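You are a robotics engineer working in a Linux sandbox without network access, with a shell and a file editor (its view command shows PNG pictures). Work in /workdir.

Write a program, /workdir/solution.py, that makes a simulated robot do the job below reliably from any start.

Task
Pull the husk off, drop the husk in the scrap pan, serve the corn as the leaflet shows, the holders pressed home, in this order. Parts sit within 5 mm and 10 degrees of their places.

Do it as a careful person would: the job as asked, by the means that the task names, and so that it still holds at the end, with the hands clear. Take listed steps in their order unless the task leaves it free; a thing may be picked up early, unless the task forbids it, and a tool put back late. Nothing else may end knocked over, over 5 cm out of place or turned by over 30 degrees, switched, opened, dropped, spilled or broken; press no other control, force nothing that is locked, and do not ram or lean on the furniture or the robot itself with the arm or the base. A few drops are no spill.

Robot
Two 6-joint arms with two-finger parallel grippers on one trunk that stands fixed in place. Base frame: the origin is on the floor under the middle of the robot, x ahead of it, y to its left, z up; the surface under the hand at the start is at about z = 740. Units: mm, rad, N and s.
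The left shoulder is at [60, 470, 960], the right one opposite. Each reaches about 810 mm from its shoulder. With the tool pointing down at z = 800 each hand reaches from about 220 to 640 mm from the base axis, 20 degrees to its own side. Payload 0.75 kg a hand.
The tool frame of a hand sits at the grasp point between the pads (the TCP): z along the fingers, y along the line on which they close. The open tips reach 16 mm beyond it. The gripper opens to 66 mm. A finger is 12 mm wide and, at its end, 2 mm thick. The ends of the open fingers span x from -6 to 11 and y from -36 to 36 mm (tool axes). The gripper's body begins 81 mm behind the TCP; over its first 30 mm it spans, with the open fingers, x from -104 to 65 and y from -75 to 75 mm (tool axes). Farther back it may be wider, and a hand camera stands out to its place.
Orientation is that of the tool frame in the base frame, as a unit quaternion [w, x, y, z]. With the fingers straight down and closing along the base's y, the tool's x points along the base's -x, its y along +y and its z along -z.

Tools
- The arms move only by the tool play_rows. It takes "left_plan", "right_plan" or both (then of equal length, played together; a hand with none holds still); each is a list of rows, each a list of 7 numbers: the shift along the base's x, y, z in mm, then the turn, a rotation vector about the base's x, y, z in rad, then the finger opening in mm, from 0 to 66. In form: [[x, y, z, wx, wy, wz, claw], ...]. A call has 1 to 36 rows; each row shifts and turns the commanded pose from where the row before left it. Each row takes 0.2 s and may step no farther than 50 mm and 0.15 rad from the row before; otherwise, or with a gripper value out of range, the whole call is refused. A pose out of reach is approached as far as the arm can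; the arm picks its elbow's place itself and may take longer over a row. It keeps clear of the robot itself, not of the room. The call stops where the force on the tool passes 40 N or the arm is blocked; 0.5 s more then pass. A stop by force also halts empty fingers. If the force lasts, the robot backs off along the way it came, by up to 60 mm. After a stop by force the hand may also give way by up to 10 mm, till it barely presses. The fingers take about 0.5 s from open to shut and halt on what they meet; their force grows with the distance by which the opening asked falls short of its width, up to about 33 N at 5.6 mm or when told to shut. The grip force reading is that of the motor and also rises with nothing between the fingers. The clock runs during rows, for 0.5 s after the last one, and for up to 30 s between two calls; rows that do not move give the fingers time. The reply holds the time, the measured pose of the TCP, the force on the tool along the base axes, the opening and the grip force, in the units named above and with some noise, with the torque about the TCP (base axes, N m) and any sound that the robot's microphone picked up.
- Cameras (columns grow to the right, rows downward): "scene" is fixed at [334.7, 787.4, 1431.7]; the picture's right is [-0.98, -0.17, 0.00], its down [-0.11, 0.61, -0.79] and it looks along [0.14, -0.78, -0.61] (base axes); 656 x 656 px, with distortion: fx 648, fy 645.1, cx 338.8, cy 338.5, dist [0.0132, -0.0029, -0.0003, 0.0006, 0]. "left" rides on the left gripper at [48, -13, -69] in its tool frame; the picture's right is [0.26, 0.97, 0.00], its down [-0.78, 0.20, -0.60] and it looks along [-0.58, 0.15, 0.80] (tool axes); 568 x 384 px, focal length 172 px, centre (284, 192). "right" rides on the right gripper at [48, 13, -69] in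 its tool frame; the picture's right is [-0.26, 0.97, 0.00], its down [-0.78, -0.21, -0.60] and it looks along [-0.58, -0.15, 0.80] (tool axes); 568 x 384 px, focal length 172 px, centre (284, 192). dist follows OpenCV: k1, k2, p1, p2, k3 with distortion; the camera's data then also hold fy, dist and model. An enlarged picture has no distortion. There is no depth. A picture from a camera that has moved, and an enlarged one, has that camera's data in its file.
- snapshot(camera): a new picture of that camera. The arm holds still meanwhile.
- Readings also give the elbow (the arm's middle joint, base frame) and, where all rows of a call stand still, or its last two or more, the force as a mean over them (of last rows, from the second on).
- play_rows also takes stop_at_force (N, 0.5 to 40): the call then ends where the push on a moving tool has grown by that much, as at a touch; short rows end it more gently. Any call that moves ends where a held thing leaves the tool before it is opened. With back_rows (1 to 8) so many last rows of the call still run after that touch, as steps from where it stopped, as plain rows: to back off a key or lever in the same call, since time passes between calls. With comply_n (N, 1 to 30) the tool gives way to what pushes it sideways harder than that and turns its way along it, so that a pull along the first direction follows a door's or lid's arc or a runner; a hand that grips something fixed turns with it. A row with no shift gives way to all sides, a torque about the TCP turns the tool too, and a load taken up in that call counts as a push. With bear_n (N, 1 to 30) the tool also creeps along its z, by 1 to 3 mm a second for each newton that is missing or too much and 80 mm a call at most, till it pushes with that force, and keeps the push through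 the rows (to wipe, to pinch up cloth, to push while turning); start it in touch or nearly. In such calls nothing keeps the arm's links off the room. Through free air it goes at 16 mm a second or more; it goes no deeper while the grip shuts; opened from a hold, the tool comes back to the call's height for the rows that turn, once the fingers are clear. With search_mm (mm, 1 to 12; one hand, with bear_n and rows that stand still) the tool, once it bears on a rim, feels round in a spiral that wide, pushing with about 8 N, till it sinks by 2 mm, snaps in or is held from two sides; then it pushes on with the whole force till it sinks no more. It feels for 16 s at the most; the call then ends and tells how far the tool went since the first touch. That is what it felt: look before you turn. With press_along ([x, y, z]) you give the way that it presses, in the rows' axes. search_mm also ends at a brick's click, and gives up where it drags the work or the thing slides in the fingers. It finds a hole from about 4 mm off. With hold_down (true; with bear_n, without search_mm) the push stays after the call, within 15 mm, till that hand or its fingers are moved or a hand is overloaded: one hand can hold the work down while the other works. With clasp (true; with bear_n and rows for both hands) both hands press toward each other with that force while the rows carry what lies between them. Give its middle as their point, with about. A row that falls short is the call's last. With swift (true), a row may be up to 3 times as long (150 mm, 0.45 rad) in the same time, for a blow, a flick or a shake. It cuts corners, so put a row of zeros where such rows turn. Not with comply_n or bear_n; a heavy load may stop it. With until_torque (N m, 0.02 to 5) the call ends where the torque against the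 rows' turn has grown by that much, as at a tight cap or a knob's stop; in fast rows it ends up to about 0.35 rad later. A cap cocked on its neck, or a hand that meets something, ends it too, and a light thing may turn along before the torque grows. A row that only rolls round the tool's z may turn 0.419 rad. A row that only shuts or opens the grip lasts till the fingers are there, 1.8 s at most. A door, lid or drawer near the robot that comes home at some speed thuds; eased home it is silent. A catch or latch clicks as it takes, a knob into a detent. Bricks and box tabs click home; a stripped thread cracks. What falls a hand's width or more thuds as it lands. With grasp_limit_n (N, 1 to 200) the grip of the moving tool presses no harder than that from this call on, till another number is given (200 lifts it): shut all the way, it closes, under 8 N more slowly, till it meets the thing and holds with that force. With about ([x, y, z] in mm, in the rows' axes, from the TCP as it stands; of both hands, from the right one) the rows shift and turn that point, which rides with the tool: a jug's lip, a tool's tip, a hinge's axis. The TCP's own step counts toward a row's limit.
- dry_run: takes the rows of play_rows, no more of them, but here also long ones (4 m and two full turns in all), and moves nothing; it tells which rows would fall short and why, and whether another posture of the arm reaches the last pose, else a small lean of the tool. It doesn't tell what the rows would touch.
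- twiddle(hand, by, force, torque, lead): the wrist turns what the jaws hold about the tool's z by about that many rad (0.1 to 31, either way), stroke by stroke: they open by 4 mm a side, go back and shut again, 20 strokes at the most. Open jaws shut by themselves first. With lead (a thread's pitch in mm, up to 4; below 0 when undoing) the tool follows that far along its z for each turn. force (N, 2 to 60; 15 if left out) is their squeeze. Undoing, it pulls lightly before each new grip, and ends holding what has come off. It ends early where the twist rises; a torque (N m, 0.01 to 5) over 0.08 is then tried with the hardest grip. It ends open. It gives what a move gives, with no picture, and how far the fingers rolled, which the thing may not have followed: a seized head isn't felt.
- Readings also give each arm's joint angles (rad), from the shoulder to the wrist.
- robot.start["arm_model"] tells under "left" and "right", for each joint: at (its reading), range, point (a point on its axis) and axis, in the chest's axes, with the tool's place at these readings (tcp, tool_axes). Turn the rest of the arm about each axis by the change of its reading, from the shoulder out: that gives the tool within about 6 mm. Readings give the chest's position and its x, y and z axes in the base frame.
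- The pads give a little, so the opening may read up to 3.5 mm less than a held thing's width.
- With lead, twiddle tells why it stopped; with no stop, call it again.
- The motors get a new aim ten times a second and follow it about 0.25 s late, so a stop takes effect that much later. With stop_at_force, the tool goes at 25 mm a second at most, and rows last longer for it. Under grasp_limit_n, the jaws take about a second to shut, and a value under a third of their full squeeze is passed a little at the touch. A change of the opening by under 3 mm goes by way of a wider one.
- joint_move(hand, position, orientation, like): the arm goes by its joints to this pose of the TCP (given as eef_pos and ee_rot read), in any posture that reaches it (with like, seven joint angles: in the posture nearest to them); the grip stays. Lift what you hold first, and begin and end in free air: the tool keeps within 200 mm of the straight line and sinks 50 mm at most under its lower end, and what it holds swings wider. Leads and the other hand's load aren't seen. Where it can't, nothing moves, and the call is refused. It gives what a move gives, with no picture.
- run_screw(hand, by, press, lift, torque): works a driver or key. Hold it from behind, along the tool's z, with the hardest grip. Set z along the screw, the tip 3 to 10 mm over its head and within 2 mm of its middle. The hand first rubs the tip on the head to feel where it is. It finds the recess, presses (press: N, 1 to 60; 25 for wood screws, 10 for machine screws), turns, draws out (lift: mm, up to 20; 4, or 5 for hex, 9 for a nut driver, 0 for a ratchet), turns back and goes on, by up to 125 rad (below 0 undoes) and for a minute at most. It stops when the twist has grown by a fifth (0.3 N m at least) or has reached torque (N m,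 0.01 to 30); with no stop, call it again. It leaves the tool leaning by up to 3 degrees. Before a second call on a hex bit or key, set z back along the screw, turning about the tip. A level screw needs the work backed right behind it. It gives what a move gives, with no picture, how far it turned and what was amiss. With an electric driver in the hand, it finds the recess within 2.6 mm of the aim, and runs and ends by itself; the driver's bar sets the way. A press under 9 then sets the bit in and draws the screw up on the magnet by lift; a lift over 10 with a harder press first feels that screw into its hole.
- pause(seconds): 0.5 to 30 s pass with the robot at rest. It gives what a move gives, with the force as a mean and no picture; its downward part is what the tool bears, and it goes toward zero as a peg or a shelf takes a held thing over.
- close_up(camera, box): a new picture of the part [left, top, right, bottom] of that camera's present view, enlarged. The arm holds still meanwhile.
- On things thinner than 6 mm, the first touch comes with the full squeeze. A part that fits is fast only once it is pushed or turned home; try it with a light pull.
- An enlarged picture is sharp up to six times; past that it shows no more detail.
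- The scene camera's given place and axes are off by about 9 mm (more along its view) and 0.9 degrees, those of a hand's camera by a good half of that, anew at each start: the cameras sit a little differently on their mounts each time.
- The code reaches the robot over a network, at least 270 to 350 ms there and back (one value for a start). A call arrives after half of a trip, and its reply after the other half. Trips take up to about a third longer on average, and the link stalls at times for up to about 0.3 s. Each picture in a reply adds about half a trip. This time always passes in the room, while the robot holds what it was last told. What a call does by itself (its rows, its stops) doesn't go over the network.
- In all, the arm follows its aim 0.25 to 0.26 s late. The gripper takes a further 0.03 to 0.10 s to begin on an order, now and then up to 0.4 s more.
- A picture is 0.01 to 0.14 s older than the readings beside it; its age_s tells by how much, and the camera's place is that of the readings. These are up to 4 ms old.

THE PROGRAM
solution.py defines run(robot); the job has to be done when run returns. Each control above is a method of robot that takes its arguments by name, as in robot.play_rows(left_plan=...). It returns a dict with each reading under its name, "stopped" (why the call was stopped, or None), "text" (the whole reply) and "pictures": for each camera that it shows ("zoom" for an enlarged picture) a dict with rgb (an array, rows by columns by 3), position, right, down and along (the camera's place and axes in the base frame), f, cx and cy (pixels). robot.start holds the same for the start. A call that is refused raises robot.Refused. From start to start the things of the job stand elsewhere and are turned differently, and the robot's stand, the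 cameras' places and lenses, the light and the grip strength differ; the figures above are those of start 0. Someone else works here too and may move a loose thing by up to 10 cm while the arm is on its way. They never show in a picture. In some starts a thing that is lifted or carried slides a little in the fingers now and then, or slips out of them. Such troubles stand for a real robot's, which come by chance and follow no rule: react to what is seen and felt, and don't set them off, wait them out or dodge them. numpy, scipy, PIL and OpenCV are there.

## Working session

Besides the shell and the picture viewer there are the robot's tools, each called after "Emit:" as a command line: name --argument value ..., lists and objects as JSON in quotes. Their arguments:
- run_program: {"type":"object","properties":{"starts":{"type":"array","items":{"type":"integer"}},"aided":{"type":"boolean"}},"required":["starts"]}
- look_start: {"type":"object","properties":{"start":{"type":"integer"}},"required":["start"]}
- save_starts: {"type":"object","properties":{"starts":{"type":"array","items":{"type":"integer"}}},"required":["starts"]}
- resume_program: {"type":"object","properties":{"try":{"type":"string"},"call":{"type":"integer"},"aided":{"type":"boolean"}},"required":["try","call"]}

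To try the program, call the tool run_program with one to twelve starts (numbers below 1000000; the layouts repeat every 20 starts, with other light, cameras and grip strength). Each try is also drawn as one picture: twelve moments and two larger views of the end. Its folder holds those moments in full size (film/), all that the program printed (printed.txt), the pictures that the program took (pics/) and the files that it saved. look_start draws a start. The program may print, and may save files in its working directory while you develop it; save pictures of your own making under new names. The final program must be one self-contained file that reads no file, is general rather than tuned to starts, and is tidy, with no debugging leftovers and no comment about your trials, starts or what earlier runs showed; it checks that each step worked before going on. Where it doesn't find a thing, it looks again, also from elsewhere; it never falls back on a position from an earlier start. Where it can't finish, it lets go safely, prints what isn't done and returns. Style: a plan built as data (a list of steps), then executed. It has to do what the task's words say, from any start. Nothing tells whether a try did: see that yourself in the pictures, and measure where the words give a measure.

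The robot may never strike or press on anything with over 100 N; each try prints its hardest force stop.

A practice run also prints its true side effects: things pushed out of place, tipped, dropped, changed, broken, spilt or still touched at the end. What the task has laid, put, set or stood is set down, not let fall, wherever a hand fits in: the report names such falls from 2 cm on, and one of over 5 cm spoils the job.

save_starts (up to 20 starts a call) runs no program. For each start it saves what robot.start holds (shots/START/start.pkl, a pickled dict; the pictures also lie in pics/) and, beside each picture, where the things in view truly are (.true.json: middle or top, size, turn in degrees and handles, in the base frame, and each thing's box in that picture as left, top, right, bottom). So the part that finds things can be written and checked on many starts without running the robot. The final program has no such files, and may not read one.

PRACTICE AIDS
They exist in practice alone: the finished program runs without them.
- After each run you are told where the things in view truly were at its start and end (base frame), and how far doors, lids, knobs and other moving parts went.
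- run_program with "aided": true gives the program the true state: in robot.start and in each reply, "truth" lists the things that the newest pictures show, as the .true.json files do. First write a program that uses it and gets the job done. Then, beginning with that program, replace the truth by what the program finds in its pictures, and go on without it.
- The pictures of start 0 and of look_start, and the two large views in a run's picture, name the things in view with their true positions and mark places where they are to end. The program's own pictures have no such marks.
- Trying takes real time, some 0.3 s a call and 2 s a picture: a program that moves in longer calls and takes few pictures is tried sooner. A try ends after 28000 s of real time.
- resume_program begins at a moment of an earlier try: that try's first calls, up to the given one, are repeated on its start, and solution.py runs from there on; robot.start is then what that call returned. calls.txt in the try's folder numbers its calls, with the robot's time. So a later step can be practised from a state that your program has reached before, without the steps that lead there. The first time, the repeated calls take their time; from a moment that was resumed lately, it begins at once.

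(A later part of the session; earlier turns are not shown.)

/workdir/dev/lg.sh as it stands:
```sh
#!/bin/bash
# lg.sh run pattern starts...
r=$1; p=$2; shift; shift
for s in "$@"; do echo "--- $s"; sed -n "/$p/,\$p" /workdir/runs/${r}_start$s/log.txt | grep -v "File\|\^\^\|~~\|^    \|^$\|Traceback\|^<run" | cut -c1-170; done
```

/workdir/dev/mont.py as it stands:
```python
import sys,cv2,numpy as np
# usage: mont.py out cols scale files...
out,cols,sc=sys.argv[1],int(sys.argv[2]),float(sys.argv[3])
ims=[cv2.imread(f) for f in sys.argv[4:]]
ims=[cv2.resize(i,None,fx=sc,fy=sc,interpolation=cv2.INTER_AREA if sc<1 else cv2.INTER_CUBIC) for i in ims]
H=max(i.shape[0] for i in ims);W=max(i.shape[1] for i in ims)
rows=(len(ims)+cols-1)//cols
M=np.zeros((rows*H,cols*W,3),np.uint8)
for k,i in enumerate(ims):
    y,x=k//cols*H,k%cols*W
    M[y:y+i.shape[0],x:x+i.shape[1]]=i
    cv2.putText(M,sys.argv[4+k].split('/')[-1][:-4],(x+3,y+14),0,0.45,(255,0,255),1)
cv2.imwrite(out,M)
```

Emit:
run_program --starts '[60,61,62,63,64,65,67,69]' --aided true

```text
start 60: the program ran to its end; ended at 530 s after 266 calls; force stops 0; side effects: none; picture: runs/027_start60/film.png
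truly, at the start (base frame, mm): husk middle [330.0, 315.0, 778.0], turned -91.0 degrees; scrap pan inside top [529.0, -292.0, 744.0], turned 90.0 degrees; corn server middle [456.0, -31.0, 749.0], turned -87.0 degrees; trimmed cob middle [330.0, 248.0, 778.0], turned 91.0 degrees; trimmed cob middle [407.0, 257.0, 774.0], turned -95.0 degrees; trimmed cob middle [484.0, 257.0, 774.0], turned -95.0 degrees; trimmed cob middle [561.0, 257.0, 774.0], turned -96.0 degrees; butter crock middle [373.0, -386.0, 770.0], turned -94.0 degrees; corn holder middle [364.0, -182.0, 786.0], turned -94.0 degrees; corn holder middle [360.0, -228.0, 786.0], turned -94.0 degrees; corn holder middle [357.0, -274.0, 786.0], turned -94.0 degrees; corn holder middle [354.0, -319.0, 786.0], turned -94.0 degrees; corn holder middle [412.0, -185.0, 786.0], turned -94.0 degrees; corn holder middle [408.0, -231.0, 786.0], turned -94.0 degrees; corn holder middle [405.0, -277.0, 786.0], turned -94.0 degrees; corn holder middle [402.0, -323.0, 786.0], turned -94.0 degrees
truly, at the end (base frame, mm): husk middle [526.0, -288.0, 771.0], turned 91.0 degrees; scrap pan inside top [529.0, -292.0, 744.0], turned 90.0 degrees; corn server middle [438.0, 2.0, 749.0], turned -88.0 degrees; trimmed cob middle [479.0, 129.0, 785.0], turned -34.0 degrees; trimmed cob middle [313.0, -3.0, 770.0], turned 3.0 degrees; trimmed cob middle [484.0, 257.0, 774.0], turned -179.0 degrees; trimmed cob middle [561.0, 257.0, 774.0], turned 4.0 degrees; butter crock middle [373.0, -386.0, 770.0], turned -94.0 degrees; corn holder middle [538.0, 189.0, 799.0], turned 135.0 degrees; corn holder middle [361.0, -228.0, 786.0], turned -94.0 degrees; corn holder middle [357.0, -274.0, 786.0], turned -94.0 degrees; corn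 holder middle [354.0, -319.0, 786.0], turned -94.0 degrees; corn holder middle [419.0, 69.0, 771.0], turned 135.0 degrees; corn holder middle [408.0, -231.0, 786.0], turned -94.0 degrees; corn holder middle [405.0, -277.0, 786.0], turned -94.0 degrees; corn holder middle [402.0, -323.0, 786.0], turned -94.0 degrees
[323s #165] TROUBLE press the holders of cob the holders are not home, or the cob is not in the middle
[350s #179] TROUBLE press the holders of cob the holder is not where it was
[362s #188] TROUBLE press the holders of cob the cob has left its place
[412s #209] TROUBLE lay cob 1 in its groove the cob is not where it was
[438s #219] TROUBLE lay cob 1 in its groove the cob is not where it was
[459s #228] TROUBLE lay cob 1 in its groove the cob is not where it was
[526s #264] TROUBLE press the holders of cob the holder is not where it was
[530s #266] GAVE UP

start 61: the program ran to its end; ended at 371 s after 197 calls; force stops 0; side effects: cob holder4 is still touched; picture: runs/027_start61/film.png
truly, at the start (base frame, mm): husk middle [336.0, 329.0, 778.0], turned -96.0 degrees; scrap pan inside top [527.0, -286.0, 744.0], turned 80.0 degrees; corn server middle [455.0, 10.0, 749.0], turned -94.0 degrees; trimmed cob middle [330.0, 262.0, 778.0], turned 86.0 degrees; trimmed cob middle [408.0, 265.0, 774.0], turned -100.0 degrees; trimmed cob middle [484.0, 258.0, 774.0], turned -100.0 degrees; trimmed cob middle [561.0, 252.0, 774.0], turned -100.0 degrees; butter crock middle [354.0, -389.0, 770.0], turned -93.0 degrees; corn holder middle [341.0, -185.0, 786.0], turned -93.0 degrees; corn holder middle [339.0, -231.0, 786.0], turned -93.0 degrees; corn holder middle [336.0, -277.0, 786.0], turned -93.0 degrees; corn holder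 middle [334.0, -323.0, 786.0], turned -93.0 degrees; corn holder middle [389.0, -188.0, 786.0], turned -93.0 degrees; corn holder middle [387.0, -234.0, 786.0], turned -93.0 degrees; corn holder middle [384.0, -279.0, 786.0], turned -93.0 degrees; corn holder middle [382.0, -325.0, 786.0], turned -93.0 degrees
truly, at the end (base frame, mm): husk middle [530.0, -282.0, 771.0], turned -7.0 degrees; scrap pan inside top [527.0, -286.0, 744.0], turned 80.0 degrees; corn server middle [455.0, 10.0, 749.0], turned -94.0 degrees; trimmed cob middle [440.0, 195.0, 833.0], turned -62.0 degrees; trimmed cob middle [422.0, 262.0, 777.0], turned -23.0 degrees; trimmed cob middle [486.0, 257.0, 774.0], turned -50.0 degrees; trimmed cob middle [561.0, 252.0, 774.0], turned -174.0 degrees; butter crock middle [354.0, -389.0, 770.0], turned -93.0 degrees; corn holder middle [522.0, 193.0, 808.0], turned -176.0 degrees; corn holder middle [339.0, -231.0, 786.0], turned -93.0 degrees; corn holder middle [336.0, -277.0, 786.0], turned -93.0 degrees; corn holder middle [334.0, -323.0, 786.0], turned -93.0 degrees; corn holder middle [358.0, 197.0, 858.0], turned -149.0 degrees; corn holder middle [387.0, -234.0, 786.0], turned -93.0 degrees; corn holder middle [384.0, -279.0, 786.0], turned -93.0 degrees; corn holder middle [382.0, -325.0, 786.0], turned -93.0 degrees
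[297s #157] TROUBLE press the holders of cob the holders are not home, or the cob is not in the middle
[321s #170] TROUBLE press the holders of cob the holder is not where it was
[332s #177] TROUBLE press the holders of cob the cob has left its place
[346s #180] TROUBLE lay cob 1 in its groove a move was cut short: out of reach
[353s #185] TROUBLE lay cob 1 in its groove a move was cut short: out of reach
[360s #190] TROUBLE lay cob 1 in its groove a move was cut short: out of reach
[368s #195] TROUBLE lay cob 1 in its groove a move was cut short: out of reach
[370s #197] GAVE UP

start 62: the program ran to its end; ended at 1007 s after 611 calls; force stops 0; side effects: none; picture: runs/027_start62/film.png
truly, at the start (base frame, mm): husk middle [330.0, 315.0, 778.0], turned -91.0 degrees; scrap pan inside top [524.0, -285.0, 744.0], turned 92.0 degrees; corn server middle [433.0, 5.0, 749.0], turned -88.0 degrees; trimmed cob middle [330.0, 248.0, 778.0], turned 91.0 degrees; trimmed cob middle [407.0, 257.0, 774.0], turned -95.0 degrees; trimmed cob middle [484.0, 257.0, 774.0], turned -95.0 degrees; trimmed cob middle [561.0, 257.0, 774.0], turned -96.0 degrees; butter crock middle [368.0, -376.0, 770.0], turned -89.0 degrees; corn holder middle [340.0, -173.0, 786.0], turned -89.0 degrees; corn holder middle [341.0, -219.0, 786.0], turned -89.0 degrees; corn holder middle [341.0, -265.0, 786.0], turned -89.0 degrees; corn holder middle [342.0, -311.0, 786.0], turned -89.0 degrees; corn holder middle [388.0, -172.0, 786.0], turned -89.0 degrees; corn holder middle [389.0, -218.0, 786.0], turned -89.0 degrees; corn holder middle [389.0, -264.0, 786.0], turned -89.0 degrees; corn holder middle [390.0, -310.0, 786.0], turned -89.0 degrees
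truly, at the end (base frame, mm): husk middle [522.0, -279.0, 771.0], turned 7.0 degrees; scrap pan inside top [524.0, -285.0, 744.0], turned 92.0 degrees; corn server middle [433.0, 5.0, 749.0], turned -88.0 degrees; trimmed cob middle [306.0, -1.0, 770.0], turned 2.0 degrees; trimmed cob middle [370.0, 2.0, 770.0], turned 2.0 degrees; trimmed cob middle [434.0, 3.0, 770.0], turned 2.0 degrees; trimmed cob middle [500.0, 7.0, 771.0], turned 1.0 degrees; butter crock middle [368.0, -376.0, 770.0], turned -89.0 degrees; corn holder middle [310.0, -86.0, 770.0], turned -178.0 degrees; corn holder middle [374.0, -83.0, 770.0], turned -178.0 degrees; corn holder middle [438.0, -82.0, 770.0], turned -178.0 degrees; corn holder middle [303.0, 84.0, 770.0], turned -176.0 degrees; corn holder middle [366.0, 87.0, 770.0], turned 0.0 degrees; corn holder middle [430.0, 88.0, 770.0], turned -176.0 degrees; corn holder middle [497.0, 93.0, 771.0], turned 3.0 degrees; holder board middle [367.0, -278.0, 758.0], turned -89.0 degrees
[857s #484] TROUBLE set the butter crock in  no crock was found
[906s #526] TROUBLE set the butter crock in  no crock was found
[956s #569] TROUBLE set the butter crock in  no crock was found
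[1005s #610] TROUBLE set the butter crock in  no crock was found
[1007s #611] GAVE UP

start 63: the program ran to its end; ended at 399 s after 195 calls; force stops 0; side effects: cob holder4 is still touched; picture: runs/027_start63/film.png
truly, at the start (base frame, mm): husk middle [330.0, 315.0, 778.0], turned -91.0 degrees; scrap pan inside top [530.0, -290.0, 744.0], turned 90.0 degrees; corn server middle [455.0, 18.0, 749.0], turned -100.0 degrees; trimmed cob middle [330.0, 248.0, 778.0], turned 91.0 degrees; trimmed cob middle [407.0, 257.0, 774.0], turned -95.0 degrees; trimmed cob middle [484.0, 257.0, 774.0], turned -95.0 degrees; trimmed cob middle [561.0, 257.0, 774.0], turned -96.0 degrees; butter crock middle [374.0, -391.0, 770.0], turned -94.0 degrees; corn holder middle [362.0, -187.0, 786.0], turned -94.0 degrees; corn holder middle [360.0, -233.0, 786.0], turned -94.0 degrees; corn holder middle [357.0, -278.0, 786.0], turned -94.0 degrees; corn holder middle [354.0, -324.0, 786.0], turned -94.0 degrees; corn holder middle [410.0, -190.0, 786.0], turned -94.0 degrees; corn holder middle [408.0, -236.0, 786.0], turned -94.0 degrees; corn holder middle [405.0, -281.0, 786.0], turned -94.0 degrees; corn holder middle [402.0, -327.0, 786.0], turned -94.0 degrees
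truly, at the end (base frame, mm): husk middle [527.0, -286.0, 770.0], turned 91.0 degrees; scrap pan inside top [530.0, -290.0, 744.0], turned 90.0 degrees; corn server middle [455.0, 18.0, 749.0], turned -100.0 degrees; trimmed cob middle [446.0, 196.0, 833.0], turned -93.0 degrees; trimmed cob middle [444.0, 254.0, 774.0], turned -3.0 degrees; trimmed cob middle [489.0, 256.0, 775.0], turned -169.0 degrees; trimmed cob middle [566.0, 257.0, 774.0], turned 0.0 degrees; butter crock middle [374.0, -391.0, 770.0], turned -94.0 degrees; corn holder middle [527.0, 194.0, 807.0], turned 103.0 degrees; corn holder middle [360.0, -233.0, 786.0], turned -94.0 degrees; corn holder middle [357.0, -278.0, 786.0], turned -94.0 degrees; corn holder middle [354.0, -324.0, 786.0], turned -94.0 degrees; corn holder middle [362.0, 198.0, 860.0], turned 143.0 degrees; corn holder middle [408.0, -236.0, 786.0], turned -94.0 degrees; corn holder middle [405.0, -281.0, 786.0], turned -94.0 degrees; corn holder middle [402.0, -327.0, 786.0], turned -94.0 degrees
[310s #155] TROUBLE press the holders of cob the holders are not home, or the cob is not in the middle
[341s #167] TROUBLE press the holders of cob a move was cut short: out of reach
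[358s #175] TROUBLE press the holders of cob the cob has left its place
[372s #178] TROUBLE lay cob 1 in its groove a move was cut short: out of reach
[380s #183] TROUBLE lay cob 1 in its groove a move was cut short: out of reach
[388s #188] TROUBLE lay cob 1 in its groove a move was cut short: out of reach
[395s #193] TROUBLE lay cob 1 in its groove a move was cut short: out of reach
[399s #195] GAVE UP

start 64: the program ran to its end; ended at 1052 s after 592 calls; force stops 0; side effects: none; picture: runs/027_start64/film.png
truly, at the start (base frame, mm): husk middle [326.0, 312.0, 778.0], turned -88.0 degrees; scrap pan inside top [521.0, -291.0, 744.0], turned 94.0 degrees; corn server middle [441.0, -19.0, 749.0], turned -82.0 degrees; trimmed cob middle [330.0, 245.0, 778.0], turned 94.0 degrees; trimmed cob middle [406.0, 258.0, 774.0], turned -92.0 degrees; trimmed cob middle [483.0, 262.0, 774.0], turned -92.0 degrees; trimmed cob middle [560.0, 266.0, 774.0], turned -93.0 degrees; butter crock middle [365.0, -388.0, 770.0], turned -90.0 degrees; corn holder middle [341.0, -185.0, 786.0], turned -90.0 degrees; corn holder middle [341.0, -231.0, 786.0], turned -90.0 degrees; corn holder middle [341.0, -277.0, 786.0], turned -90.0 degrees; corn holder middle [341.0, -323.0, 786.0], turned -90.0 degrees; corn holder middle [389.0, -185.0, 786.0], turned -90.0 degrees; corn holder middle [389.0, -231.0, 786.0], turned -90.0 degrees; corn holder middle [389.0, -277.0, 786.0], turned -90.0 degrees; corn holder middle [389.0, -323.0, 786.0], turned -90.0 degrees
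truly, at the end (base frame, mm): husk middle [522.0, -274.0, 770.0], turned 97.0 degrees; scrap pan inside top [521.0, -291.0, 744.0], turned 94.0 degrees; corn server middle [435.0, 5.0, 749.0], turned -83.0 degrees; trimmed cob middle [309.0, -13.0, 770.0], turned 7.0 degrees; trimmed cob middle [373.0, -3.0, 770.0], turned -108.0 degrees; trimmed cob middle [438.0, 6.0, 770.0], turned -109.0 degrees; trimmed cob middle [501.0, 15.0, 771.0], turned 8.0 degrees; butter crock middle [568.0, 24.0, 766.0], turned -67.0 degrees; corn holder middle [321.0, -97.0, 770.0], turned -173.0 degrees; corn holder middle [384.0, -87.0, 770.0], turned -173.0 degrees; corn holder middle [450.0, -78.0, 770.0], turned -172.0 degrees; corn holder middle [512.0, -69.0, 771.0], turned -172.0 degrees; corn holder middle [298.0, 72.0, 770.0], turned 5.0 degrees; corn holder middle [490.0, 99.0, 771.0], turned 8.0 degrees; holder board middle [365.0, -290.0, 758.0], turned -90.0 degrees; cob board middle [442.0, 298.0, 748.0], turned -87.0 degrees
[734s #405] TROUBLE lay cob 4 in its groove the cob does not lie in the middle of its groove
[1052s #592] done

start 65: the program ran to its end; ended at 1134 s after 646 calls; force stops 0; side effects: none; picture: runs/027_start65/film.png
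truly, at the start (base frame, mm): husk middle [330.0, 315.0, 778.0], turned -91.0 degrees; scrap pan inside top [529.0, -263.0, 744.0], turned 87.0 degrees; corn server middle [441.0, 15.0, 749.0], turned -81.0 degrees; trimmed cob middle [330.0, 248.0, 778.0], turned 91.0 degrees; trimmed cob middle [407.0, 257.0, 774.0], turned -95.0 degrees; trimmed cob middle [484.0, 257.0, 774.0], turned -95.0 degrees; trimmed cob middle [561.0, 257.0, 774.0], turned -96.0 degrees; butter crock middle [376.0, -374.0, 770.0], turned -86.0 degrees; corn holder middle [338.0, -173.0, 786.0], turned -86.0 degrees; corn holder middle [341.0, -219.0, 786.0], turned -86.0 degrees; corn holder middle [344.0, -264.0, 786.0], turned -86.0 degrees; corn holder middle [347.0, -310.0, 786.0], turned -86.0 degrees; corn holder middle [386.0, -170.0, 786.0], turned -86.0 degrees; corn holder middle [389.0, -215.0, 786.0], turned -86.0 degrees; corn holder middle [392.0, -261.0, 786.0], turned -86.0 degrees; corn holder middle [395.0, -307.0, 786.0], turned -86.0 degrees
truly, at the end (base frame, mm): husk middle [526.0, -255.0, 771.0], turned 12.0 degrees; scrap pan inside top [529.0, -263.0, 744.0], turned 87.0 degrees; corn server middle [437.0, 31.0, 749.0], turned -81.0 degrees; trimmed cob middle [313.0, 10.0, 770.0], turned 9.0 degrees; trimmed cob middle [375.0, 28.0, 771.0], turned 9.0 degrees; trimmed cob middle [440.0, 32.0, 771.0], turned 10.0 degrees; trimmed cob middle [502.0, 41.0, 770.0], turned 9.0 degrees; butter crock middle [571.0, 48.0, 771.0], turned 53.0 degrees; corn holder middle [388.0, -56.0, 770.0], turned -171.0 degrees; corn holder middle [515.0, -43.0, 770.0], turned -171.0 degrees; corn holder middle [300.0, 94.0, 770.0], turned -70.0 degrees; corn holder middle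 [362.0, 112.0, 770.0], turned -171.0 degrees; corn holder middle [425.0, 116.0, 770.0], turned -161.0 degrees; corn holder middle [489.0, 125.0, 770.0], turned 8.0 degrees; holder board middle [369.0, -276.0, 758.0], turned -86.0 degrees; cob board middle [445.0, 295.0, 748.0], turned -90.0 degrees
[229s #113] TROUBLE lay cob 1 in its groove the cob does not lie in the middle of its groove
[266s #139] TROUBLE lay cob 1 in its groove the cob does not lie in the middle of its groove
[1134s #646] done

start 67: the program ran to its end; ended at 998 s after 560 calls; force stops 0; side effects: none; picture: runs/027_start67/film.png
truly, at the start (base frame, mm): husk middle [330.0, 315.0, 778.0], turned -91.0 degrees; scrap pan inside top [528.0, -280.0, 744.0], turned 89.0 degrees; corn server middle [451.0, 12.0, 749.0], turned -75.0 degrees; trimmed cob middle [330.0, 248.0, 778.0], turned 91.0 degrees; trimmed cob middle [407.0, 257.0, 774.0], turned -95.0 degrees; trimmed cob middle [484.0, 257.0, 774.0], turned -95.0 degrees; trimmed cob middle [561.0, 257.0, 774.0], turned -96.0 degrees; butter crock middle [352.0, -391.0, 770.0], turned -94.0 degrees; corn holder middle [344.0, -187.0, 786.0], turned -94.0 degrees; corn holder middle [341.0, -233.0, 786.0], turned -94.0 degrees; corn holder middle [337.0, -279.0, 786.0], turned -94.0 degrees; corn holder middle [334.0, -325.0, 786.0], turned -94.0 degrees; corn holder middle [392.0, -191.0, 786.0], turned -94.0 degrees; corn holder middle [389.0, -237.0, 786.0], turned -94.0 degrees; corn holder middle [385.0, -283.0, 786.0], turned -94.0 degrees; corn holder middle [381.0, -328.0, 786.0], turned -94.0 degrees
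truly, at the end (base frame, mm): husk middle [527.0, -277.0, 771.0], turned 178.0 degrees; scrap pan inside top [528.0, -280.0, 744.0], turned 89.0 degrees; corn server middle [451.0, 12.0, 749.0], turned -75.0 degrees; trimmed cob middle [329.0, -20.0, 770.0], turned 15.0 degrees; trimmed cob middle [391.0, -4.0, 770.0], turned 15.0 degrees; trimmed cob middle [454.0, 12.0, 770.0], turned -101.0 degrees; trimmed cob middle [516.0, 29.0, 771.0], turned -165.0 degrees; butter crock middle [580.0, 44.0, 766.0], turned -20.0 degrees; corn holder middle [351.0, -102.0, 770.0], turned -165.0 degrees; corn holder middle [414.0, -86.0, 770.0], turned -165.0 degrees; corn holder middle [477.0, -70.0, 770.0], turned -164.0 degrees; corn holder middle [538.0, -53.0, 770.0], turned -165.0 degrees; corn holder middle [307.0, 62.0, 770.0], turned 12.0 degrees; corn holder middle [369.0, 78.0, 770.0], turned 13.0 degrees; corn holder middle [432.0, 94.0, 770.0], turned 15.0 degrees; corn holder middle [493.0, 111.0, 771.0], turned 17.0 degrees
[998s #560] done

start 69: the program ran to its end; ended at 526 s after 277 calls; force stops 0; side effects: none; picture: runs/027_start69/film.png
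truly, at the start (base frame, mm): husk middle [332.0, 333.0, 778.0], turned -93.0 degrees; scrap pan inside top [525.0, -280.0, 744.0], turned 96.0 degrees; corn server middle [460.0, -1.0, 749.0], turned -95.0 degrees; trimmed cob middle [330.0, 266.0, 778.0], turned 89.0 degrees; trimmed cob middle [408.0, 273.0, 774.0], turned -97.0 degrees; trimmed cob middle [485.0, 270.0, 774.0], turned -97.0 degrees; trimmed cob middle [562.0, 268.0, 774.0], turned -97.0 degrees; butter crock middle [365.0, -388.0, 770.0], turned -90.0 degrees; corn holder middle [341.0, -185.0, 786.0], turned -90.0 degrees; corn holder middle [341.0, -231.0, 786.0], turned -90.0 degrees; corn holder middle [341.0, -277.0, 786.0], turned -90.0 degrees; corn holder middle [341.0, -323.0, 786.0], turned -90.0 degrees; corn holder middle [389.0, -185.0, 786.0], turned -90.0 degrees; corn holder middle [389.0, -231.0, 786.0], turned -90.0 degrees; corn holder middle [389.0, -277.0, 786.0], turned -90.0 degrees; corn holder middle [389.0, -323.0, 786.0], turned -90.0 degrees
truly, at the end (base frame, mm): husk middle [525.0, -277.0, 771.0], turned 9.0 degrees; corn server middle [449.0, 22.0, 749.0], turned -95.0 degrees; trimmed cob middle [526.0, 111.0, 775.0], turned 127.0 degrees; trimmed cob middle [324.0, 32.0, 771.0], turned 175.0 degrees; trimmed cob middle [488.0, 271.0, 775.0], turned -2.0 degrees; trimmed cob middle [567.0, 268.0, 774.0], turned -2.0 degrees; butter crock middle [365.0, -388.0, 770.0], turned -90.0 degrees; corn holder middle [599.0, 152.0, 759.0], turned -15.0 degrees; corn holder middle [341.0, -231.0, 786.0], turned -90.0 degrees; corn holder middle [341.0, -277.0, 786.0], turned -90.0 degrees; corn holder middle [341.0, -323.0, 786.0], turned -90.0 degrees; corn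 holder middle [452.0, 69.0, 792.0], turned 44.0 degrees; corn holder middle [389.0, -231.0, 786.0], turned -90.0 degrees; corn holder middle [389.0, -277.0, 786.0], turned -90.0 degrees; corn holder middle [389.0, -323.0, 786.0], turned -90.0 degrees; cob board middle [447.0, 310.0, 748.0], turned -92.0 degrees
[342s #180] TROUBLE press the holders of cob the holders are not home, or the cob is not in the middle
[366s #193] TROUBLE press the holders of cob the holder is not where it was
[378s #200] TROUBLE press the holders of cob the cob has left its place
[522s #275] TROUBLE press the holders of cob the holder is not where it was
[526s #277] GAVE UP
```

```bash
cd /workdir; for s in 60 61 63 69; do echo "--- $s"; sed -n '/lay cob 1/,/cob has left its/p' runs/027_start$s/log.txt | grep -v "File\|\^\^\|~~\|^    \|^$\|Traceback\|^<run\|push\|likeness\|wrist\|held\|shut" | sed -n '/set down/,$p' | cut -c1-130; done
```

```text
--- 60
[211s #100] set down 4.5 [ 1.1 -0.1  7. ] [-0.5  1.1  3.2]
[215s #103] server v026 0.84 264 [-0.6  0.1  0.5  0.   0.1  0. ]
[215s #104] see cob v027 [(0.9)] [-0.7  2.6 -0.1]
[215s #104] cob off [-1.1  1.6] 2.5968302766675677
[215s #104] ===== press the holders of cob 1 home
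[222s #107] see holder v028 [(0.64)] [ 0.8 -0.3 -0. ]
[244s #117] see holder v029 [(0.85)] [ 1.1 -0.4  1.2]
[255s #123] see holder v030 [(0.71)] [ 0.8 -0.6 -0.1]
[286s #135] hole left v033 [-0.4 -1.7  0. ]
[286s #136] hole right v034 [ 0.5 -1.3  0. ]
[299s #147] depth [('left', (5.2)), ('right', (5.4))]
[306s #152] TEXT heard: snap, snap
[323s #162] server v039 0.82 410 [-0.4 -0.4 -0.   0.1  0.   0. ]
[323s #163] see cob v040 [(0.86)] [ 0.3  0.7 -0.1]
[323s #163] cob off [-1.7  1.1] 0.6784010476497642
[323s #164] collar v041 0.0 [ 1.1  0.  75.7]
[323s #165] collar v042 0.87 [ -2.6   0.  -74.1]
[323s #165] TROUBLE press the holders of cob the holders are not home, or the cob is not in the middle
[327s #166] ===== press the holders of cob 1 home
[330s #168] search holder v043 [(0.47), (0.46), (0.14), (0.16), (0.08), (0.07), (0.06), (0.09), (0.06), (0.09), (0.65), (0.28), (0
[330s #169] confirm holder 0.68 [309.   72.9 763. ] [-0.1  1.   0. ]
[335s #171] see holder v045 [(0.75)] [-0.6  2.6  0.2]
[350s #179] see holder v047 [(0.0)] []
[350s #179] TROUBLE press the holders of cob the holder is not where it was
[356s #182] ===== press the holders of cob 1 home
[362s #185] server v048 0.77 388 [-0.2  0.1 -0.1  0.1 -0.   0.1]
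[362s #186] see cob v049 [(0.36), (0.47), (0.42)] [ -1.3 -38.7  -0. ]
[362s #186] cob off [11.7 -6.4] -37.913004828198225
[362s #187] collar v050 0.0 [-6.4  0.  36.5]
[362s #188] collar v051 0.0 [  11.7    0.  -112.4]
[367s #189] ===== lay cob 1 in its groove
[367s #189] aside [374.  196.  771.5] [-1.  0.  0.]
[390s #199] hover [-1.5 -0.7 -0.3]
[398s #204] set down -3 [ 0.8 -1.3 -0.8] [-5.3  3.1 11.8]
[412s #209] see cob v052 [(0.03), (0.26), (0.21)] []
[412s #209] TROUBLE lay cob 1 in its groove the cob is not where it was
[416s #211] ===== lay cob 1 in its groove
[422s #214] search cob v053 [(0.23), (0.17), (0.47), (0.21), (0.05), (0.26), (0.37), (0.31), (0.17), (0.15), (0.15), (0.1)]
[422s #215] confirm cob 0.54 [ 358.1 -177.6  798. ] [ 1.  -0.1 -0. ]
[438s #219] see cob v055 [(0.18), (0.25), (0.34)] []
[438s #219] TROUBLE lay cob 1 in its groove the cob is not where it was
[442s #221] ===== lay cob 1 in its groove
[454s #225] search cob v056 [(0.45), (0.47), (0.09), (0.3), (0.18), (0.2), (0.07), (0.09), (0.02), (0.09), (0.04), (0.03)]
[454s #226] confirm cob 0.51 [ 401.5 -237.4  798. ] [-0.1 -1.   0. ]
[459s #228] see cob v058 [(0.1), (0.3), (0.28)] []
[459s #228] TROUBLE lay cob 1 in its groove the cob is not where it was
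[461s #229] ===== lay cob 1 in its groove
[464s #231] search cob v059 [(0.5), (0.4), (0.26), (0.28), (0.21), (0.24), (0.14), (0.39), (0.13), (0.16), (0.08), (0.11)]
[464s #232] confirm cob 0.56 [ 526.6 -317.5  766. ] [ 0. -1.  0.]
[468s #234] see cob v061 [(0.69)] [-1.2  3.8  0. ]
[477s #238] server v062 0.85 126 [ 0.3  0.5  1.1  0.   0.  -0.1]
[490s #246] hover [-0.9 -0.4 -1.2]
[496s #250] set down -0.5 [ 0.7 -0.5  1.9] [-1.   0.5  3.5]
[499s #253] server v063 0.83 249 [-0.8  0.2  0.5  0.   0.   0.1]
[499s #254] see cob v064 [(0.93)] [-1.   0.2 -0. ]
[499s #254] cob off [-0.3  1.3] 0.26167598810721415
[499s #254] ===== press the holders of cob 1 home
[506s #257] search holder v065 [(0.41), (0.46), (0.45), (0.74), (0.27), (0.6), (0.25), (0.24), (0.11), (0.01), (0.48), (0.52), (0.
[510s #259] search holder v066 [(0.16), (0.47), (0.32), (0.45), (0.43), (0.42), (0.26), (0.32), (0.29), (0.26), (0.67), (0.52), (0
[510s #260] confirm holder 0.71 [425.6  80.3 768. ] [-0.7 -0.7 -0. ]
[526s #264] see holder v068 [(0.0)] []
[526s #264] TROUBLE press the holders of cob the holder is not where it was
[530s #266] GAVE UP
--- 61
[190s #92] set down -0.5 [ 0.3 -0.4  1.5] [-1.8  1.6  3.6]
[193s #95] server v024 0.85 177 [-1.6  1.6  0.9  0.   0.2  0.1]
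[193s #96] see cob v025 [(0.91)] [-1.2  0.3  0.1]
[193s #96] cob off [-1.4  1.4] -0.7177558783517952
[193s #96] ===== press the holders of cob 1 home
[200s #99] see holder v026 [(0.6)] [ 0.9  0.8 -0. ]
[223s #110] see holder v027 [(0.65)] [-0.3 -0.5 -1.5]
[232s #116] see holder v028 [(0.65)] [ 1.5  0.5 -0.1]
[261s #127] hole left v031 [-0.6 -1.6  0. ]
[261s #128] hole right v032 [0.6 1.9 0. ]
[274s #139] depth [('left', (6.0)), ('right', (6.1))]
[280s #144] TEXT heard: snap, snap
[297s #154] server v037 0.83 266 [-0.6 -0.9 -0.2 -0.   0.1 -0.1]
[297s #155] see cob v038 [(0.8)] [-0.1  1.2 -0.1]
[297s #155] cob off [-1.5  1.8] 1.1543934314766062
[297s #156] collar v039 0.0 [ 1.8  0.  76.1]
[297s #157] collar v040 0.88 [ -2.2   0.1 -74.3]
[297s #157] TROUBLE press the holders of cob the holders are not home, or the cob is not in the middle
[301s #158] ===== press the holders of cob 1 home
[303s #160] search holder v041 [(0.49), (0.45), (0.16), (0.12), (0.66), (0.31), (0.23), (0.19), (0.25), (0.21), (0.22), (0.27)]
[303s #161] confirm holder 0.78 [327.  91. 763.] [ 0.  1. -0.]
[308s #163] see holder v043 [(0.77)] [0.3 0.8 0.1]
[321s #170] see holder v045 [(0.0)] []
[321s #170] TROUBLE press the holders of cob the holder is not where it was
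[326s #173] ===== press the holders of cob 1 home
[332s #176] server v046 0.79 273 [-0.1 -0.3 -0.4 -0.   0.1  0. ]
[332s #177] see cob v047 [(0.34), (0.2), (0.2)] []
[335s #178] ===== lay cob 1 in its groove
[335s #178] aside [362.  196.  771.3] [-1.  0.  0.]
[344s #180] TEXT left hand out of reach, approached as far as the arm can: row 9 (row 9: the arm would meet the robot's body; shor
[346s #180] TROUBLE lay cob 1 in its groove a move was cut short: out of reach
[349s #182] ===== lay cob 1 in its groove
[349s #182] aside [362.  196.  771.3] [-1.  0.  0.]
[352s #185] TEXT left hand out of reach, approached as far as the arm can: row 3 (row 3: the arm would meet the robot's body; shor
[353s #185] TROUBLE lay cob 1 in its groove a move was cut short: out of reach
[356s #187] ===== lay cob 1 in its groove
[356s #187] aside [362.  196.  771.3] [-1.  0.  0.]
[359s #190] TEXT left hand out of reach, approached as far as the arm can: row 3 (row 3: the arm would meet the robot's body; shor
[360s #190] TROUBLE lay cob 1 in its groove a move was cut short: out of reach
[363s #192] ===== lay cob 1 in its groove
[363s #192] aside [362.  196.  771.3] [-1.  0.  0.]
[366s #195] TEXT left hand out of reach, approached as far as the arm can: row 3 (row 3: the arm would meet the robot's body; shor
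[368s #195] TROUBLE lay cob 1 in its groove a move was cut short: out of reach
[370s #197] GAVE UP
--- 63
[188s #84] set down 7 [ 0.8 -1.9  8.9] [-1.1  1.5  0.1]
[191s #87] server v023 0.8 277 [-1.2  0.6  0.2  0.2  0.2  0. ]
[191s #88] see cob v024 [(0.94)] [-0.3  0.3  0.1]
[191s #88] cob off [-1.9  0.3] -0.04726621224563132
[191s #88] ===== press the holders of cob 1 home
[198s #91] see holder v025 [(0.45), (0.47), (0.57)] [ 2.8 -2.2 -0. ]
[216s #98] see holder v026 [(0.62)] [-1.2 -0.1 -2. ]
[230s #107] see holder v027 [(0.53), (0.65), (0.57)] [ 1.4  3.1 -0. ]
[265s #121] hole left v030 [ 0.2 -1.4  0. ]
[265s #122] hole right v031 [-0.4  1.8  0. ]
[283s #136] depth [('left', (4.8)), ('right', (4.0))]
[290s #141] TEXT heard: snap
[292s #142] TEXT heard: snap
[310s #152] server v036 0.75 365 [-0.3 -0.2 -0.5  0.1  0.1  0.1]
[310s #153] see cob v037 [(0.93)] [ 0.1 -0.2 -0.1]
[310s #153] cob off [-1.2  1. ] -0.1431132314992638
[310s #154] collar v038 0.0 [ 1.   0.  74.8]
[310s #155] collar v039 0.87 [ -1.7   0.  -74.7]
[310s #155] TROUBLE press the holders of cob the holders are not home, or the cob is not in the middle
[314s #156] ===== press the holders of cob 1 home
[317s #158] search holder v040 [(0.43), (0.53), (0.16), (0.12), (0.01), (0.12), (0.71), (0.2), (0.1), (0.21), (0.25), (0.22), (0.0
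[317s #159] confirm holder 0.76 [337.5 112.6 763. ] [ 0.1  1.  -0. ]
[322s #161] see holder v042 [(0.62)] [0.3 3.6 0. ]
[329s #165] aside [362.  196.  770.8] [-1.  0.  0.]
[338s #167] TEXT left hand out of reach, approached as far as the arm can: row 9 (row 9: the arm would meet the robot's body; shor
[341s #167] TROUBLE press the holders of cob a move was cut short: out of reach
[344s #169] ===== press the holders of cob 1 home
[358s #174] server v044 0.71 345 [ 0.6 -0.3 -0.2  0.1  0.1 -0. ]
[358s #175] see cob v045 [(0.25), (0.34), (0.14)] []
[361s #176] ===== lay cob 1 in its groove
[361s #176] aside [362.  196.  770.8] [-1.  0.  0.]
[370s #178] TEXT left hand out of reach, approached as far as the arm can: row 9 (row 9: the arm would meet the robot's body; shor
[372s #178] TROUBLE lay cob 1 in its groove a move was cut short: out of reach
[376s #180] ===== lay cob 1 in its groove
[376s #180] aside [362.  196.  770.8] [-1.  0.  0.]
[379s #183] TEXT left hand out of reach, approached as far as the arm can: row 3 (row 3: the arm would meet the robot's body; shor
[380s #183] TROUBLE lay cob 1 in its groove a move was cut short: out of reach
[383s #185] ===== lay cob 1 in its groove
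[383s #185] aside [362.  196.  770.8] [-1.  0.  0.]
[386s #188] TEXT left hand out of reach, approached as far as the arm can: row 3 (row 3: the arm would meet the robot's body; shor
[388s #188] TROUBLE lay cob 1 in its groove a move was cut short: out of reach
[391s #190] ===== lay cob 1 in its groove
[391s #190] aside [362.  196.  770.8] [-1.  0.  0.]
[394s #193] TEXT left hand out of reach, approached as far as the arm can: row 3 (row 3: the arm would meet the robot's body; shor
[395s #193] TROUBLE lay cob 1 in its groove a move was cut short: out of reach
[399s #195] GAVE UP
--- 69
[216s #103] set down 4.5 [ 1.7 -0.5  6.9] [ 0.5 -0.4  0. ]
[220s #106] server v025 0.83 216 [-0.7  0.3  0.1 -0.   0.1 -0. ]
[220s #107] see cob v026 [(0.94)] [-1.4 -0.5  0. ]
[220s #107] cob off [ 1.4 -0.1] -0.8664229189437549
[220s #107] ===== press the holders of cob 1 home
[227s #110] see holder v027 [(0.6)] [ 0.5 -2.1 -0.1]
[250s #121] see holder v028 [(0.64)] [ 1.  -0.7  0.6]
[265s #131] see holder v029 [(0.62)] [ 0.4  1.8 -0.1]
[295s #142] hole left v032 [-0.3 -0.6  0. ]
[295s #143] hole right v033 [-0.1  2.6  0. ]
[312s #157] depth [('left', (1.9)), ('right', (6.7))]
[315s #160] depth [('left', (7.2)), ('right', (6.7))]
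[320s #164] TEXT heard: snap
[324s #167] TEXT heard: snap
[342s #177] server v040 0.84 323 [-0.7 -0.1 -0.4 -0.   0.1  0. ]
[342s #178] see cob v041 [(0.86)] [-0.2 -1.4 -0. ]
[342s #178] cob off [-0.8  0.9] -1.3802638061680312
[342s #179] collar v042 0.0 [ 1.2  0.  70. ]
[342s #180] collar v043 0.88 [ -1.1   0.1 -76.1]
[342s #180] TROUBLE press the holders of cob the holders are not home, or the cob is not in the middle
[346s #181] ===== press the holders of cob 1 home
[348s #183] search holder v044 [(0.56), (0.46), (0.0), (0.62), (0.21), (0.19), (0.25), (0.01)]
[348s #184] confirm holder 0.78 [331.  101.6 763. ] [ 0.1  1.  -0. ]
[353s #186] see holder v046 [(0.68)] [2.8 1.9 0.1]
[366s #193] see holder v048 [(0.0)] []
[366s #193] TROUBLE press the holders of cob the holder is not where it was
[372s #196] ===== press the holders of cob 1 home
[378s #199] server v049 0.77 302 [ 0.4 -0.6 -0.9  0.  -0.   0.1]
[378s #200] see cob v050 [(0.23), (0.24), (0.26)] []
[381s #201] ===== lay cob 1 in its groove
[381s #201] aside [374.  208.  770.4] [-1.  0.  0.]
[404s #211] hover [ 0.3  0.2 -0.8]
[411s #216] set down -3 [ 1.4 -1.1 -0.7] [-2.3  0.2  6.7]
[425s #221] search cob v051 [(0.48), (0.06), (0.1), (0.09), (0.07), (0.12), (0.29), (0.12), (0.22), (0.24), (0.23), (0.09)]
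[425s #222] confirm cob 0.29 [526.9 123.6 762. ] [-1.   0.1 -0. ]
[425s #223] confirm cob 0.2 [ 503.5 -101.8  762. ] [-1.   0.1 -0. ]
[425s #224] confirm cob 0.2 [632.7  -4.1 762. ] [-0.1 -1.   0. ]
[435s #227] search cob v055 [(0.2), (0.21), (0.19), (0.14), (0.28), (0.12), (0.09), (0.25), (0.25), (0.22), (0.11)]
[435s #228] confirm cob 0.28 [454.  130.4 762. ] [ 1.  -0.1 -0. ]
[435s #229] confirm cob 0.22 [385.8 -91.1 762. ] [-1.   0.1  0. ]
[435s #230] confirm cob 0.2 [633.6   3.9 762. ] [0.1 1.  0. ]
[444s #233] search cob v059 [(0.34), (0.3), (0.14), (0.16), (0.21), (0.19), (0.15), (0.05), (0.17), (0.08), (0.13), (0.02)]
[447s #235] search cob v060 [(0.27), (0.16), (0.21), (0.12), (0.03), (0.13), (0.15), (0.12), (0.13), (0.08), (0.19), (0.04)]
[447s #236] confirm cob 0.23 [ 335.5 -299.7  798. ] [-0.  1. -0.]
[451s #238] search cob v062 [(0.71), (0.54), (0.44), (0.29), (0.33), (0.29), (0.27), (0.11), (0.13), (0.18), (0.22), (0.08)]
[455s #240] search cob v063 [(0.61), (0.3), (0.5), (0.31), (0.08), (0.19), (0.18), (0.19), (0.13), (0.11), (0.23), (0.17)]
[459s #242] search cob v064 [(0.28), (0.27), (0.15), (0.2), (0.27), (0.14), (0.14), (0.08), (0.14), (0.11), (0.15), (0.2)]
[459s #243] confirm cob 0.44 [ 521.4 -317.2  766. ] [0. 1. 0.]
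[464s #245] see cob v066 [(0.69)] [ 2.7 -0.7 -0.1]
[478s #253] TEXT heard: thud
[482s #254] server v067 0.84 95 [ 1.1  0.5  0.6 -0.  -0.  -0.1]
[495s #262] hover [-1.2 -0.8 -0.3]
[498s #264] set down 4.5 [ 2.2 -0.4  5.8] [-0.5 -0.3 -0.8]
[501s #267] server v068 0.85 213 [-0.8  0.3  0.   0.   0.1  0. ]
[501s #268] see cob v069 [(0.93)] [-0.4 -0.7  0. ]
[501s #268] cob off [-1.   0.1] -0.9798314928581675
[501s #268] ===== press the holders of cob 1 home
[509s #271] search holder v070 [(0.21), (0.35), (0.42), (0.44), (0.36), (0.26), (0.26), (0.2), (0.23), (0.21), (0.68), (0.53), (0.
[509s #272] confirm holder 0.72 [465.   76.5 768. ] [-0.9 -0.5 -0. ]
[522s #275] see holder v072 [(0.0)] []
[522s #275] TROUBLE press the holders of cob the holder is not where it was
[526s #277] GAVE UP
```

```bash
cd /workdir; python3 dev/mont.py dev/m1.png 3 0.7 runs/027_start60/v0{40,41,42,47}*.png runs/027_start60/v061*.png runs/027_start69/v042*.png; dev/lg.sh 027 "set the butter" 62 65 64 67| head -75 | cut -c1-140
```

```text
--- 62
[806s #446] ===== set the butter crock in the ring
[806s #446] crock by right [0, 13]
[811s #448] search crock v101 [(0.25), (0.07), (0.14), (0.15), (0.07), (0.05), (0.17), (0.03), (0.03), (0.14)]
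[811s #449] confirm crock 0.07 [ 542.7 -351.5  770. ] [-0.  0.  1.]
[814s #451] search crock v103 [(0.16), (0.36), (0.23), (0.12), (0.07), (0.08), (0.07), (0.17), (0.19), (0.23)]
[814s #452] confirm crock 0.21 [ 480.6 -161.2  770. ] [0. 0. 1.]
[814s #453] confirm crock 0.15 [ 564.7 -155.8  770. ] [-0. -0.  1.]
[814s #454] confirm crock 0.11 [ 482.9 -197.6  770. ] [0. 0. 1.]
[822s #457] search crock v107 [(0.22), (0.25), (0.37), (0.17), (0.34), (0.35), (0.14), (0.2), (0.29), (0.32)]
[822s #458] confirm crock 0.24 [ 346.7 -167.6  770. ] [-0.  0.  1.]
[822s #459] confirm crock 0.32 [ 481.  -160.8  770. ] [-0.  0.  1.]
[822s #460] confirm crock 0.22 [ 400.5 -157.1  770. ] [ 0. -0.  1.]
[828s #462] search crock v111 [(0.34), (0.26), (0.23), (0.07), (0.24), (0.39), (0.07), (0.22), (0.21), (0.31)]
[828s #463] confirm crock 0.12 [ 650.1 -151.7  770. ] [-0. -0.  1.]
[828s #464] confirm crock 0.16 [ 531.3 -253.   770. ] [0. 0. 1.]
[828s #465] confirm crock 0.14 [ 481.1 -162.   770. ] [ 0. -0.  1.]
[832s #467] search crock v115 [(0.27), (0.31), (0.38), (0.4), (0.38), (0.24), (0.14), (0.19), (0.31), (0.39)]
[840s #470] search crock v116 [(0.31), (0.32), (0.49), (0.43), (0.2), (0.3), (0.41), (0.32), (0.21), (0.39)]
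[843s #472] search crock v117 [(0.44), (0.38), (0.41), (0.31), (0.34), (0.33), (0.36), (0.4), (0.13), (0.29)]
[843s #473] confirm crock 0.07 [321.5 183.1 770. ] [-0. -0.  1.]
[847s #475] search crock v119 [(0.33), (0.32), (0.33), (0.28), (0.33), (0.14), (0.18), (0.37), (0.23), (0.13)]
[847s #476] confirm crock 0.0 [592.8  72.9 770. ] [0. 0. 1.]
[847s #477] confirm crock 0.05 [340.7 177.  770. ] [0. 0. 1.]
[851s #479] search crock v122 [(0.31), (0.35), (0.25), (0.08), (0.31), (0.19), (0.1), (0.22), (0.05), (0.11)]
[851s #480] confirm crock 0.1 [553.6 102.2 770. ] [0. 0. 1.]
[854s #482] search crock v124 [(0.15), (0.15), (0.01), (0.04), (0.06), (0.02), (0.1), (0.08), (0.05), (0.08)]
[857s #484] search crock v125 [(0.17), (0.16), (0.12), (0.11), (0.09), (0.16), (0.1), (0.08), (0.18), (0.13)]
[857s #484] TROUBLE set the butter crock in  no crock was found
[860s #485] ===== set the butter crock in the ring
[860s #485] crock by right [0, 13]
[862s #487] search crock v126 [(0.24), (0.08), (0.11), (0.06), (0.13), (0.06), (0.18), (0.16), (0.3), (0.04)]
[862s #488] confirm crock 0.06 [ 409.1 -300.4  770. ] [-0.  0.  1.]
[862s #489] confirm crock 0.06 [ 540.5 -351.5  770. ] [0. 0. 1.]
[865s #491] search crock v129 [(0.09), (0.23), (0.37), (0.09), (0.06), (0.1), (0.4), (0.2), (0.23), (0.05)]
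[865s #492] confirm crock 0.22 [ 523.5 -239.4  770. ] [-0.  0.  1.]
[865s #493] confirm crock 0.21 [ 480.5 -160.9  770. ] [0. 0. 1.]
[865s #494] confirm crock 0.15 [ 564.6 -155.4  770. ] [-0. -0.  1.]
[865s #495] confirm crock 0.12 [ 482.8 -197.8  770. ] [0. 0. 1.]
[870s #497] search crock v134 [(0.31), (0.25), (0.36), (0.22), (0.32), (0.25), (0.34), (0.32), (0.1), (0.34)]
[870s #498] confirm crock 0.21 [ 400.4 -157.3  770. ] [ 0. -0.  1.]
[870s #499] confirm crock 0.06 [ 346.6 -166.5  770. ] [-0.  0.  1.]
[870s #500] confirm crock 0.31 [ 480.9 -160.9  770. ] [-0.  0.  1.]
[870s #501] confirm crock 0.22 [ 524.8 -158.3  770. ] [-0.  0.  1.]
[876s #503] search crock v139 [(0.37), (0.24), (0.27), (0.21), (0.38), (0.27), (0.24), (0.21), (0.21), (0.07)]
[876s #504] confirm crock 0.13 [ 650.  -151.6  770. ] [-0. -0.  1.]
[876s #505] confirm crock 0.22 [ 535.4 -252.8  770. ] [-0. -0.  1.]
[876s #506] confirm crock 0.13 [ 480.9 -162.3  770. ] [ 0. -0.  1.]
[880s #508] search crock v143 [(0.29), (0.31), (0.37), (0.33), (0.26), (0.37), (0.33), (0.21), (0.18), (0.24)]
[888s #511] search crock v144 [(0.34), (0.39), (0.45), (0.3), (0.47), (0.5), (0.31), (0.18), (0.2), (0.4)]
[891s #513] search crock v145 [(0.34), (0.36), (0.35), (0.42), (0.33), (0.41), (0.41), (0.33), (0.34), (0.3)]
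[891s #514] confirm crock 0.07 [321.  183.3 770. ] [ 0. -0.  1.]
[895s #516] search crock v147 [(0.37), (0.25), (0.36), (0.3), (0.21), (0.37), (0.14), (0.37), (0.12), (0.26)]
[895s #517] confirm crock 0.23 [569.5  87.6 770. ] [0. 0. 1.]
[895s #518] confirm crock 0.11 [333.7 184.2 770. ] [-0.  0.  1.]
[895s #519] confirm crock 0.26 [738.4 149.  770. ] [-0. -0.  1.]
[900s #521] search crock v151 [(0.4), (0.31), (0.15), (0.2), (0.16), (0.12), (0.12), (0.23), (0.04), (0.05)]
[900s #522] confirm crock 0.06 [416.9 101.5 770. ] [ 0. -0.  1.]
[903s #524] search crock v153 [(0.03), (0.14), (0.14), (0.05), (0.0), (0.09), (0.06), (0.07), (0.09), (0.01)]
[906s #526] search crock v154 [(0.18), (0.1), (0.12), (0.12), (0.06), (0.08), (0.16), (0.04), (0.08), (0.14)]
[906s #526] TROUBLE set the butter crock in  no crock was found
[908s #527] ===== set the butter crock in the ring
[908s #527] crock by right [0, 13]
[910s #529] search crock v155 [(0.25), (0.07), (0.12), (0.07), (0.2), (0.19), (0.06), (0.13), (0.1), (0.05)]
[910s #530] confirm crock 0.07 [ 541.4 -351.2  770. ] [0. 0. 1.]
[914s #532] search crock v157 [(0.21), (0.36), (0.24), (0.09), (0.05), (0.19), (0.08), (0.18), (0.23), (0.23)]
[914s #533] confirm crock 0.2 [ 480.6 -161.4  770. ] [0. 0. 1.]
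[914s #534] confirm crock 0.15 [ 564.6 -155.7  770. ] [-0. -0.  1.]
[914s #535] confirm crock 0.05 [ 417.8 -373.4  770. ] [ 0. -0.  1.]
[914s #536] confirm crock 0.1 [ 482.5 -189.6  770. ] [0. 0. 1.]
[919s #538] search crock v162 [(0.36), (0.28), (0.35), (0.2), (0.27), (0.34), (0.29), (0.1), (0.24), (0.31)]
[919s #539] confirm crock 0.21 [ 346.9 -166.4  770. ] [-0.  0.  1.]
[919s #540] confirm crock 0.23 [ 400.3 -157.   770. ] [ 0. -0.  1.]
[919s #541] confirm crock 0.3 [ 481.3 -160.5  770. ] [-0.  0.  1.]
[919s #542] confirm crock 0.21 [ 520.2 -158.3  770. ] [-0.  0.  1.]
```

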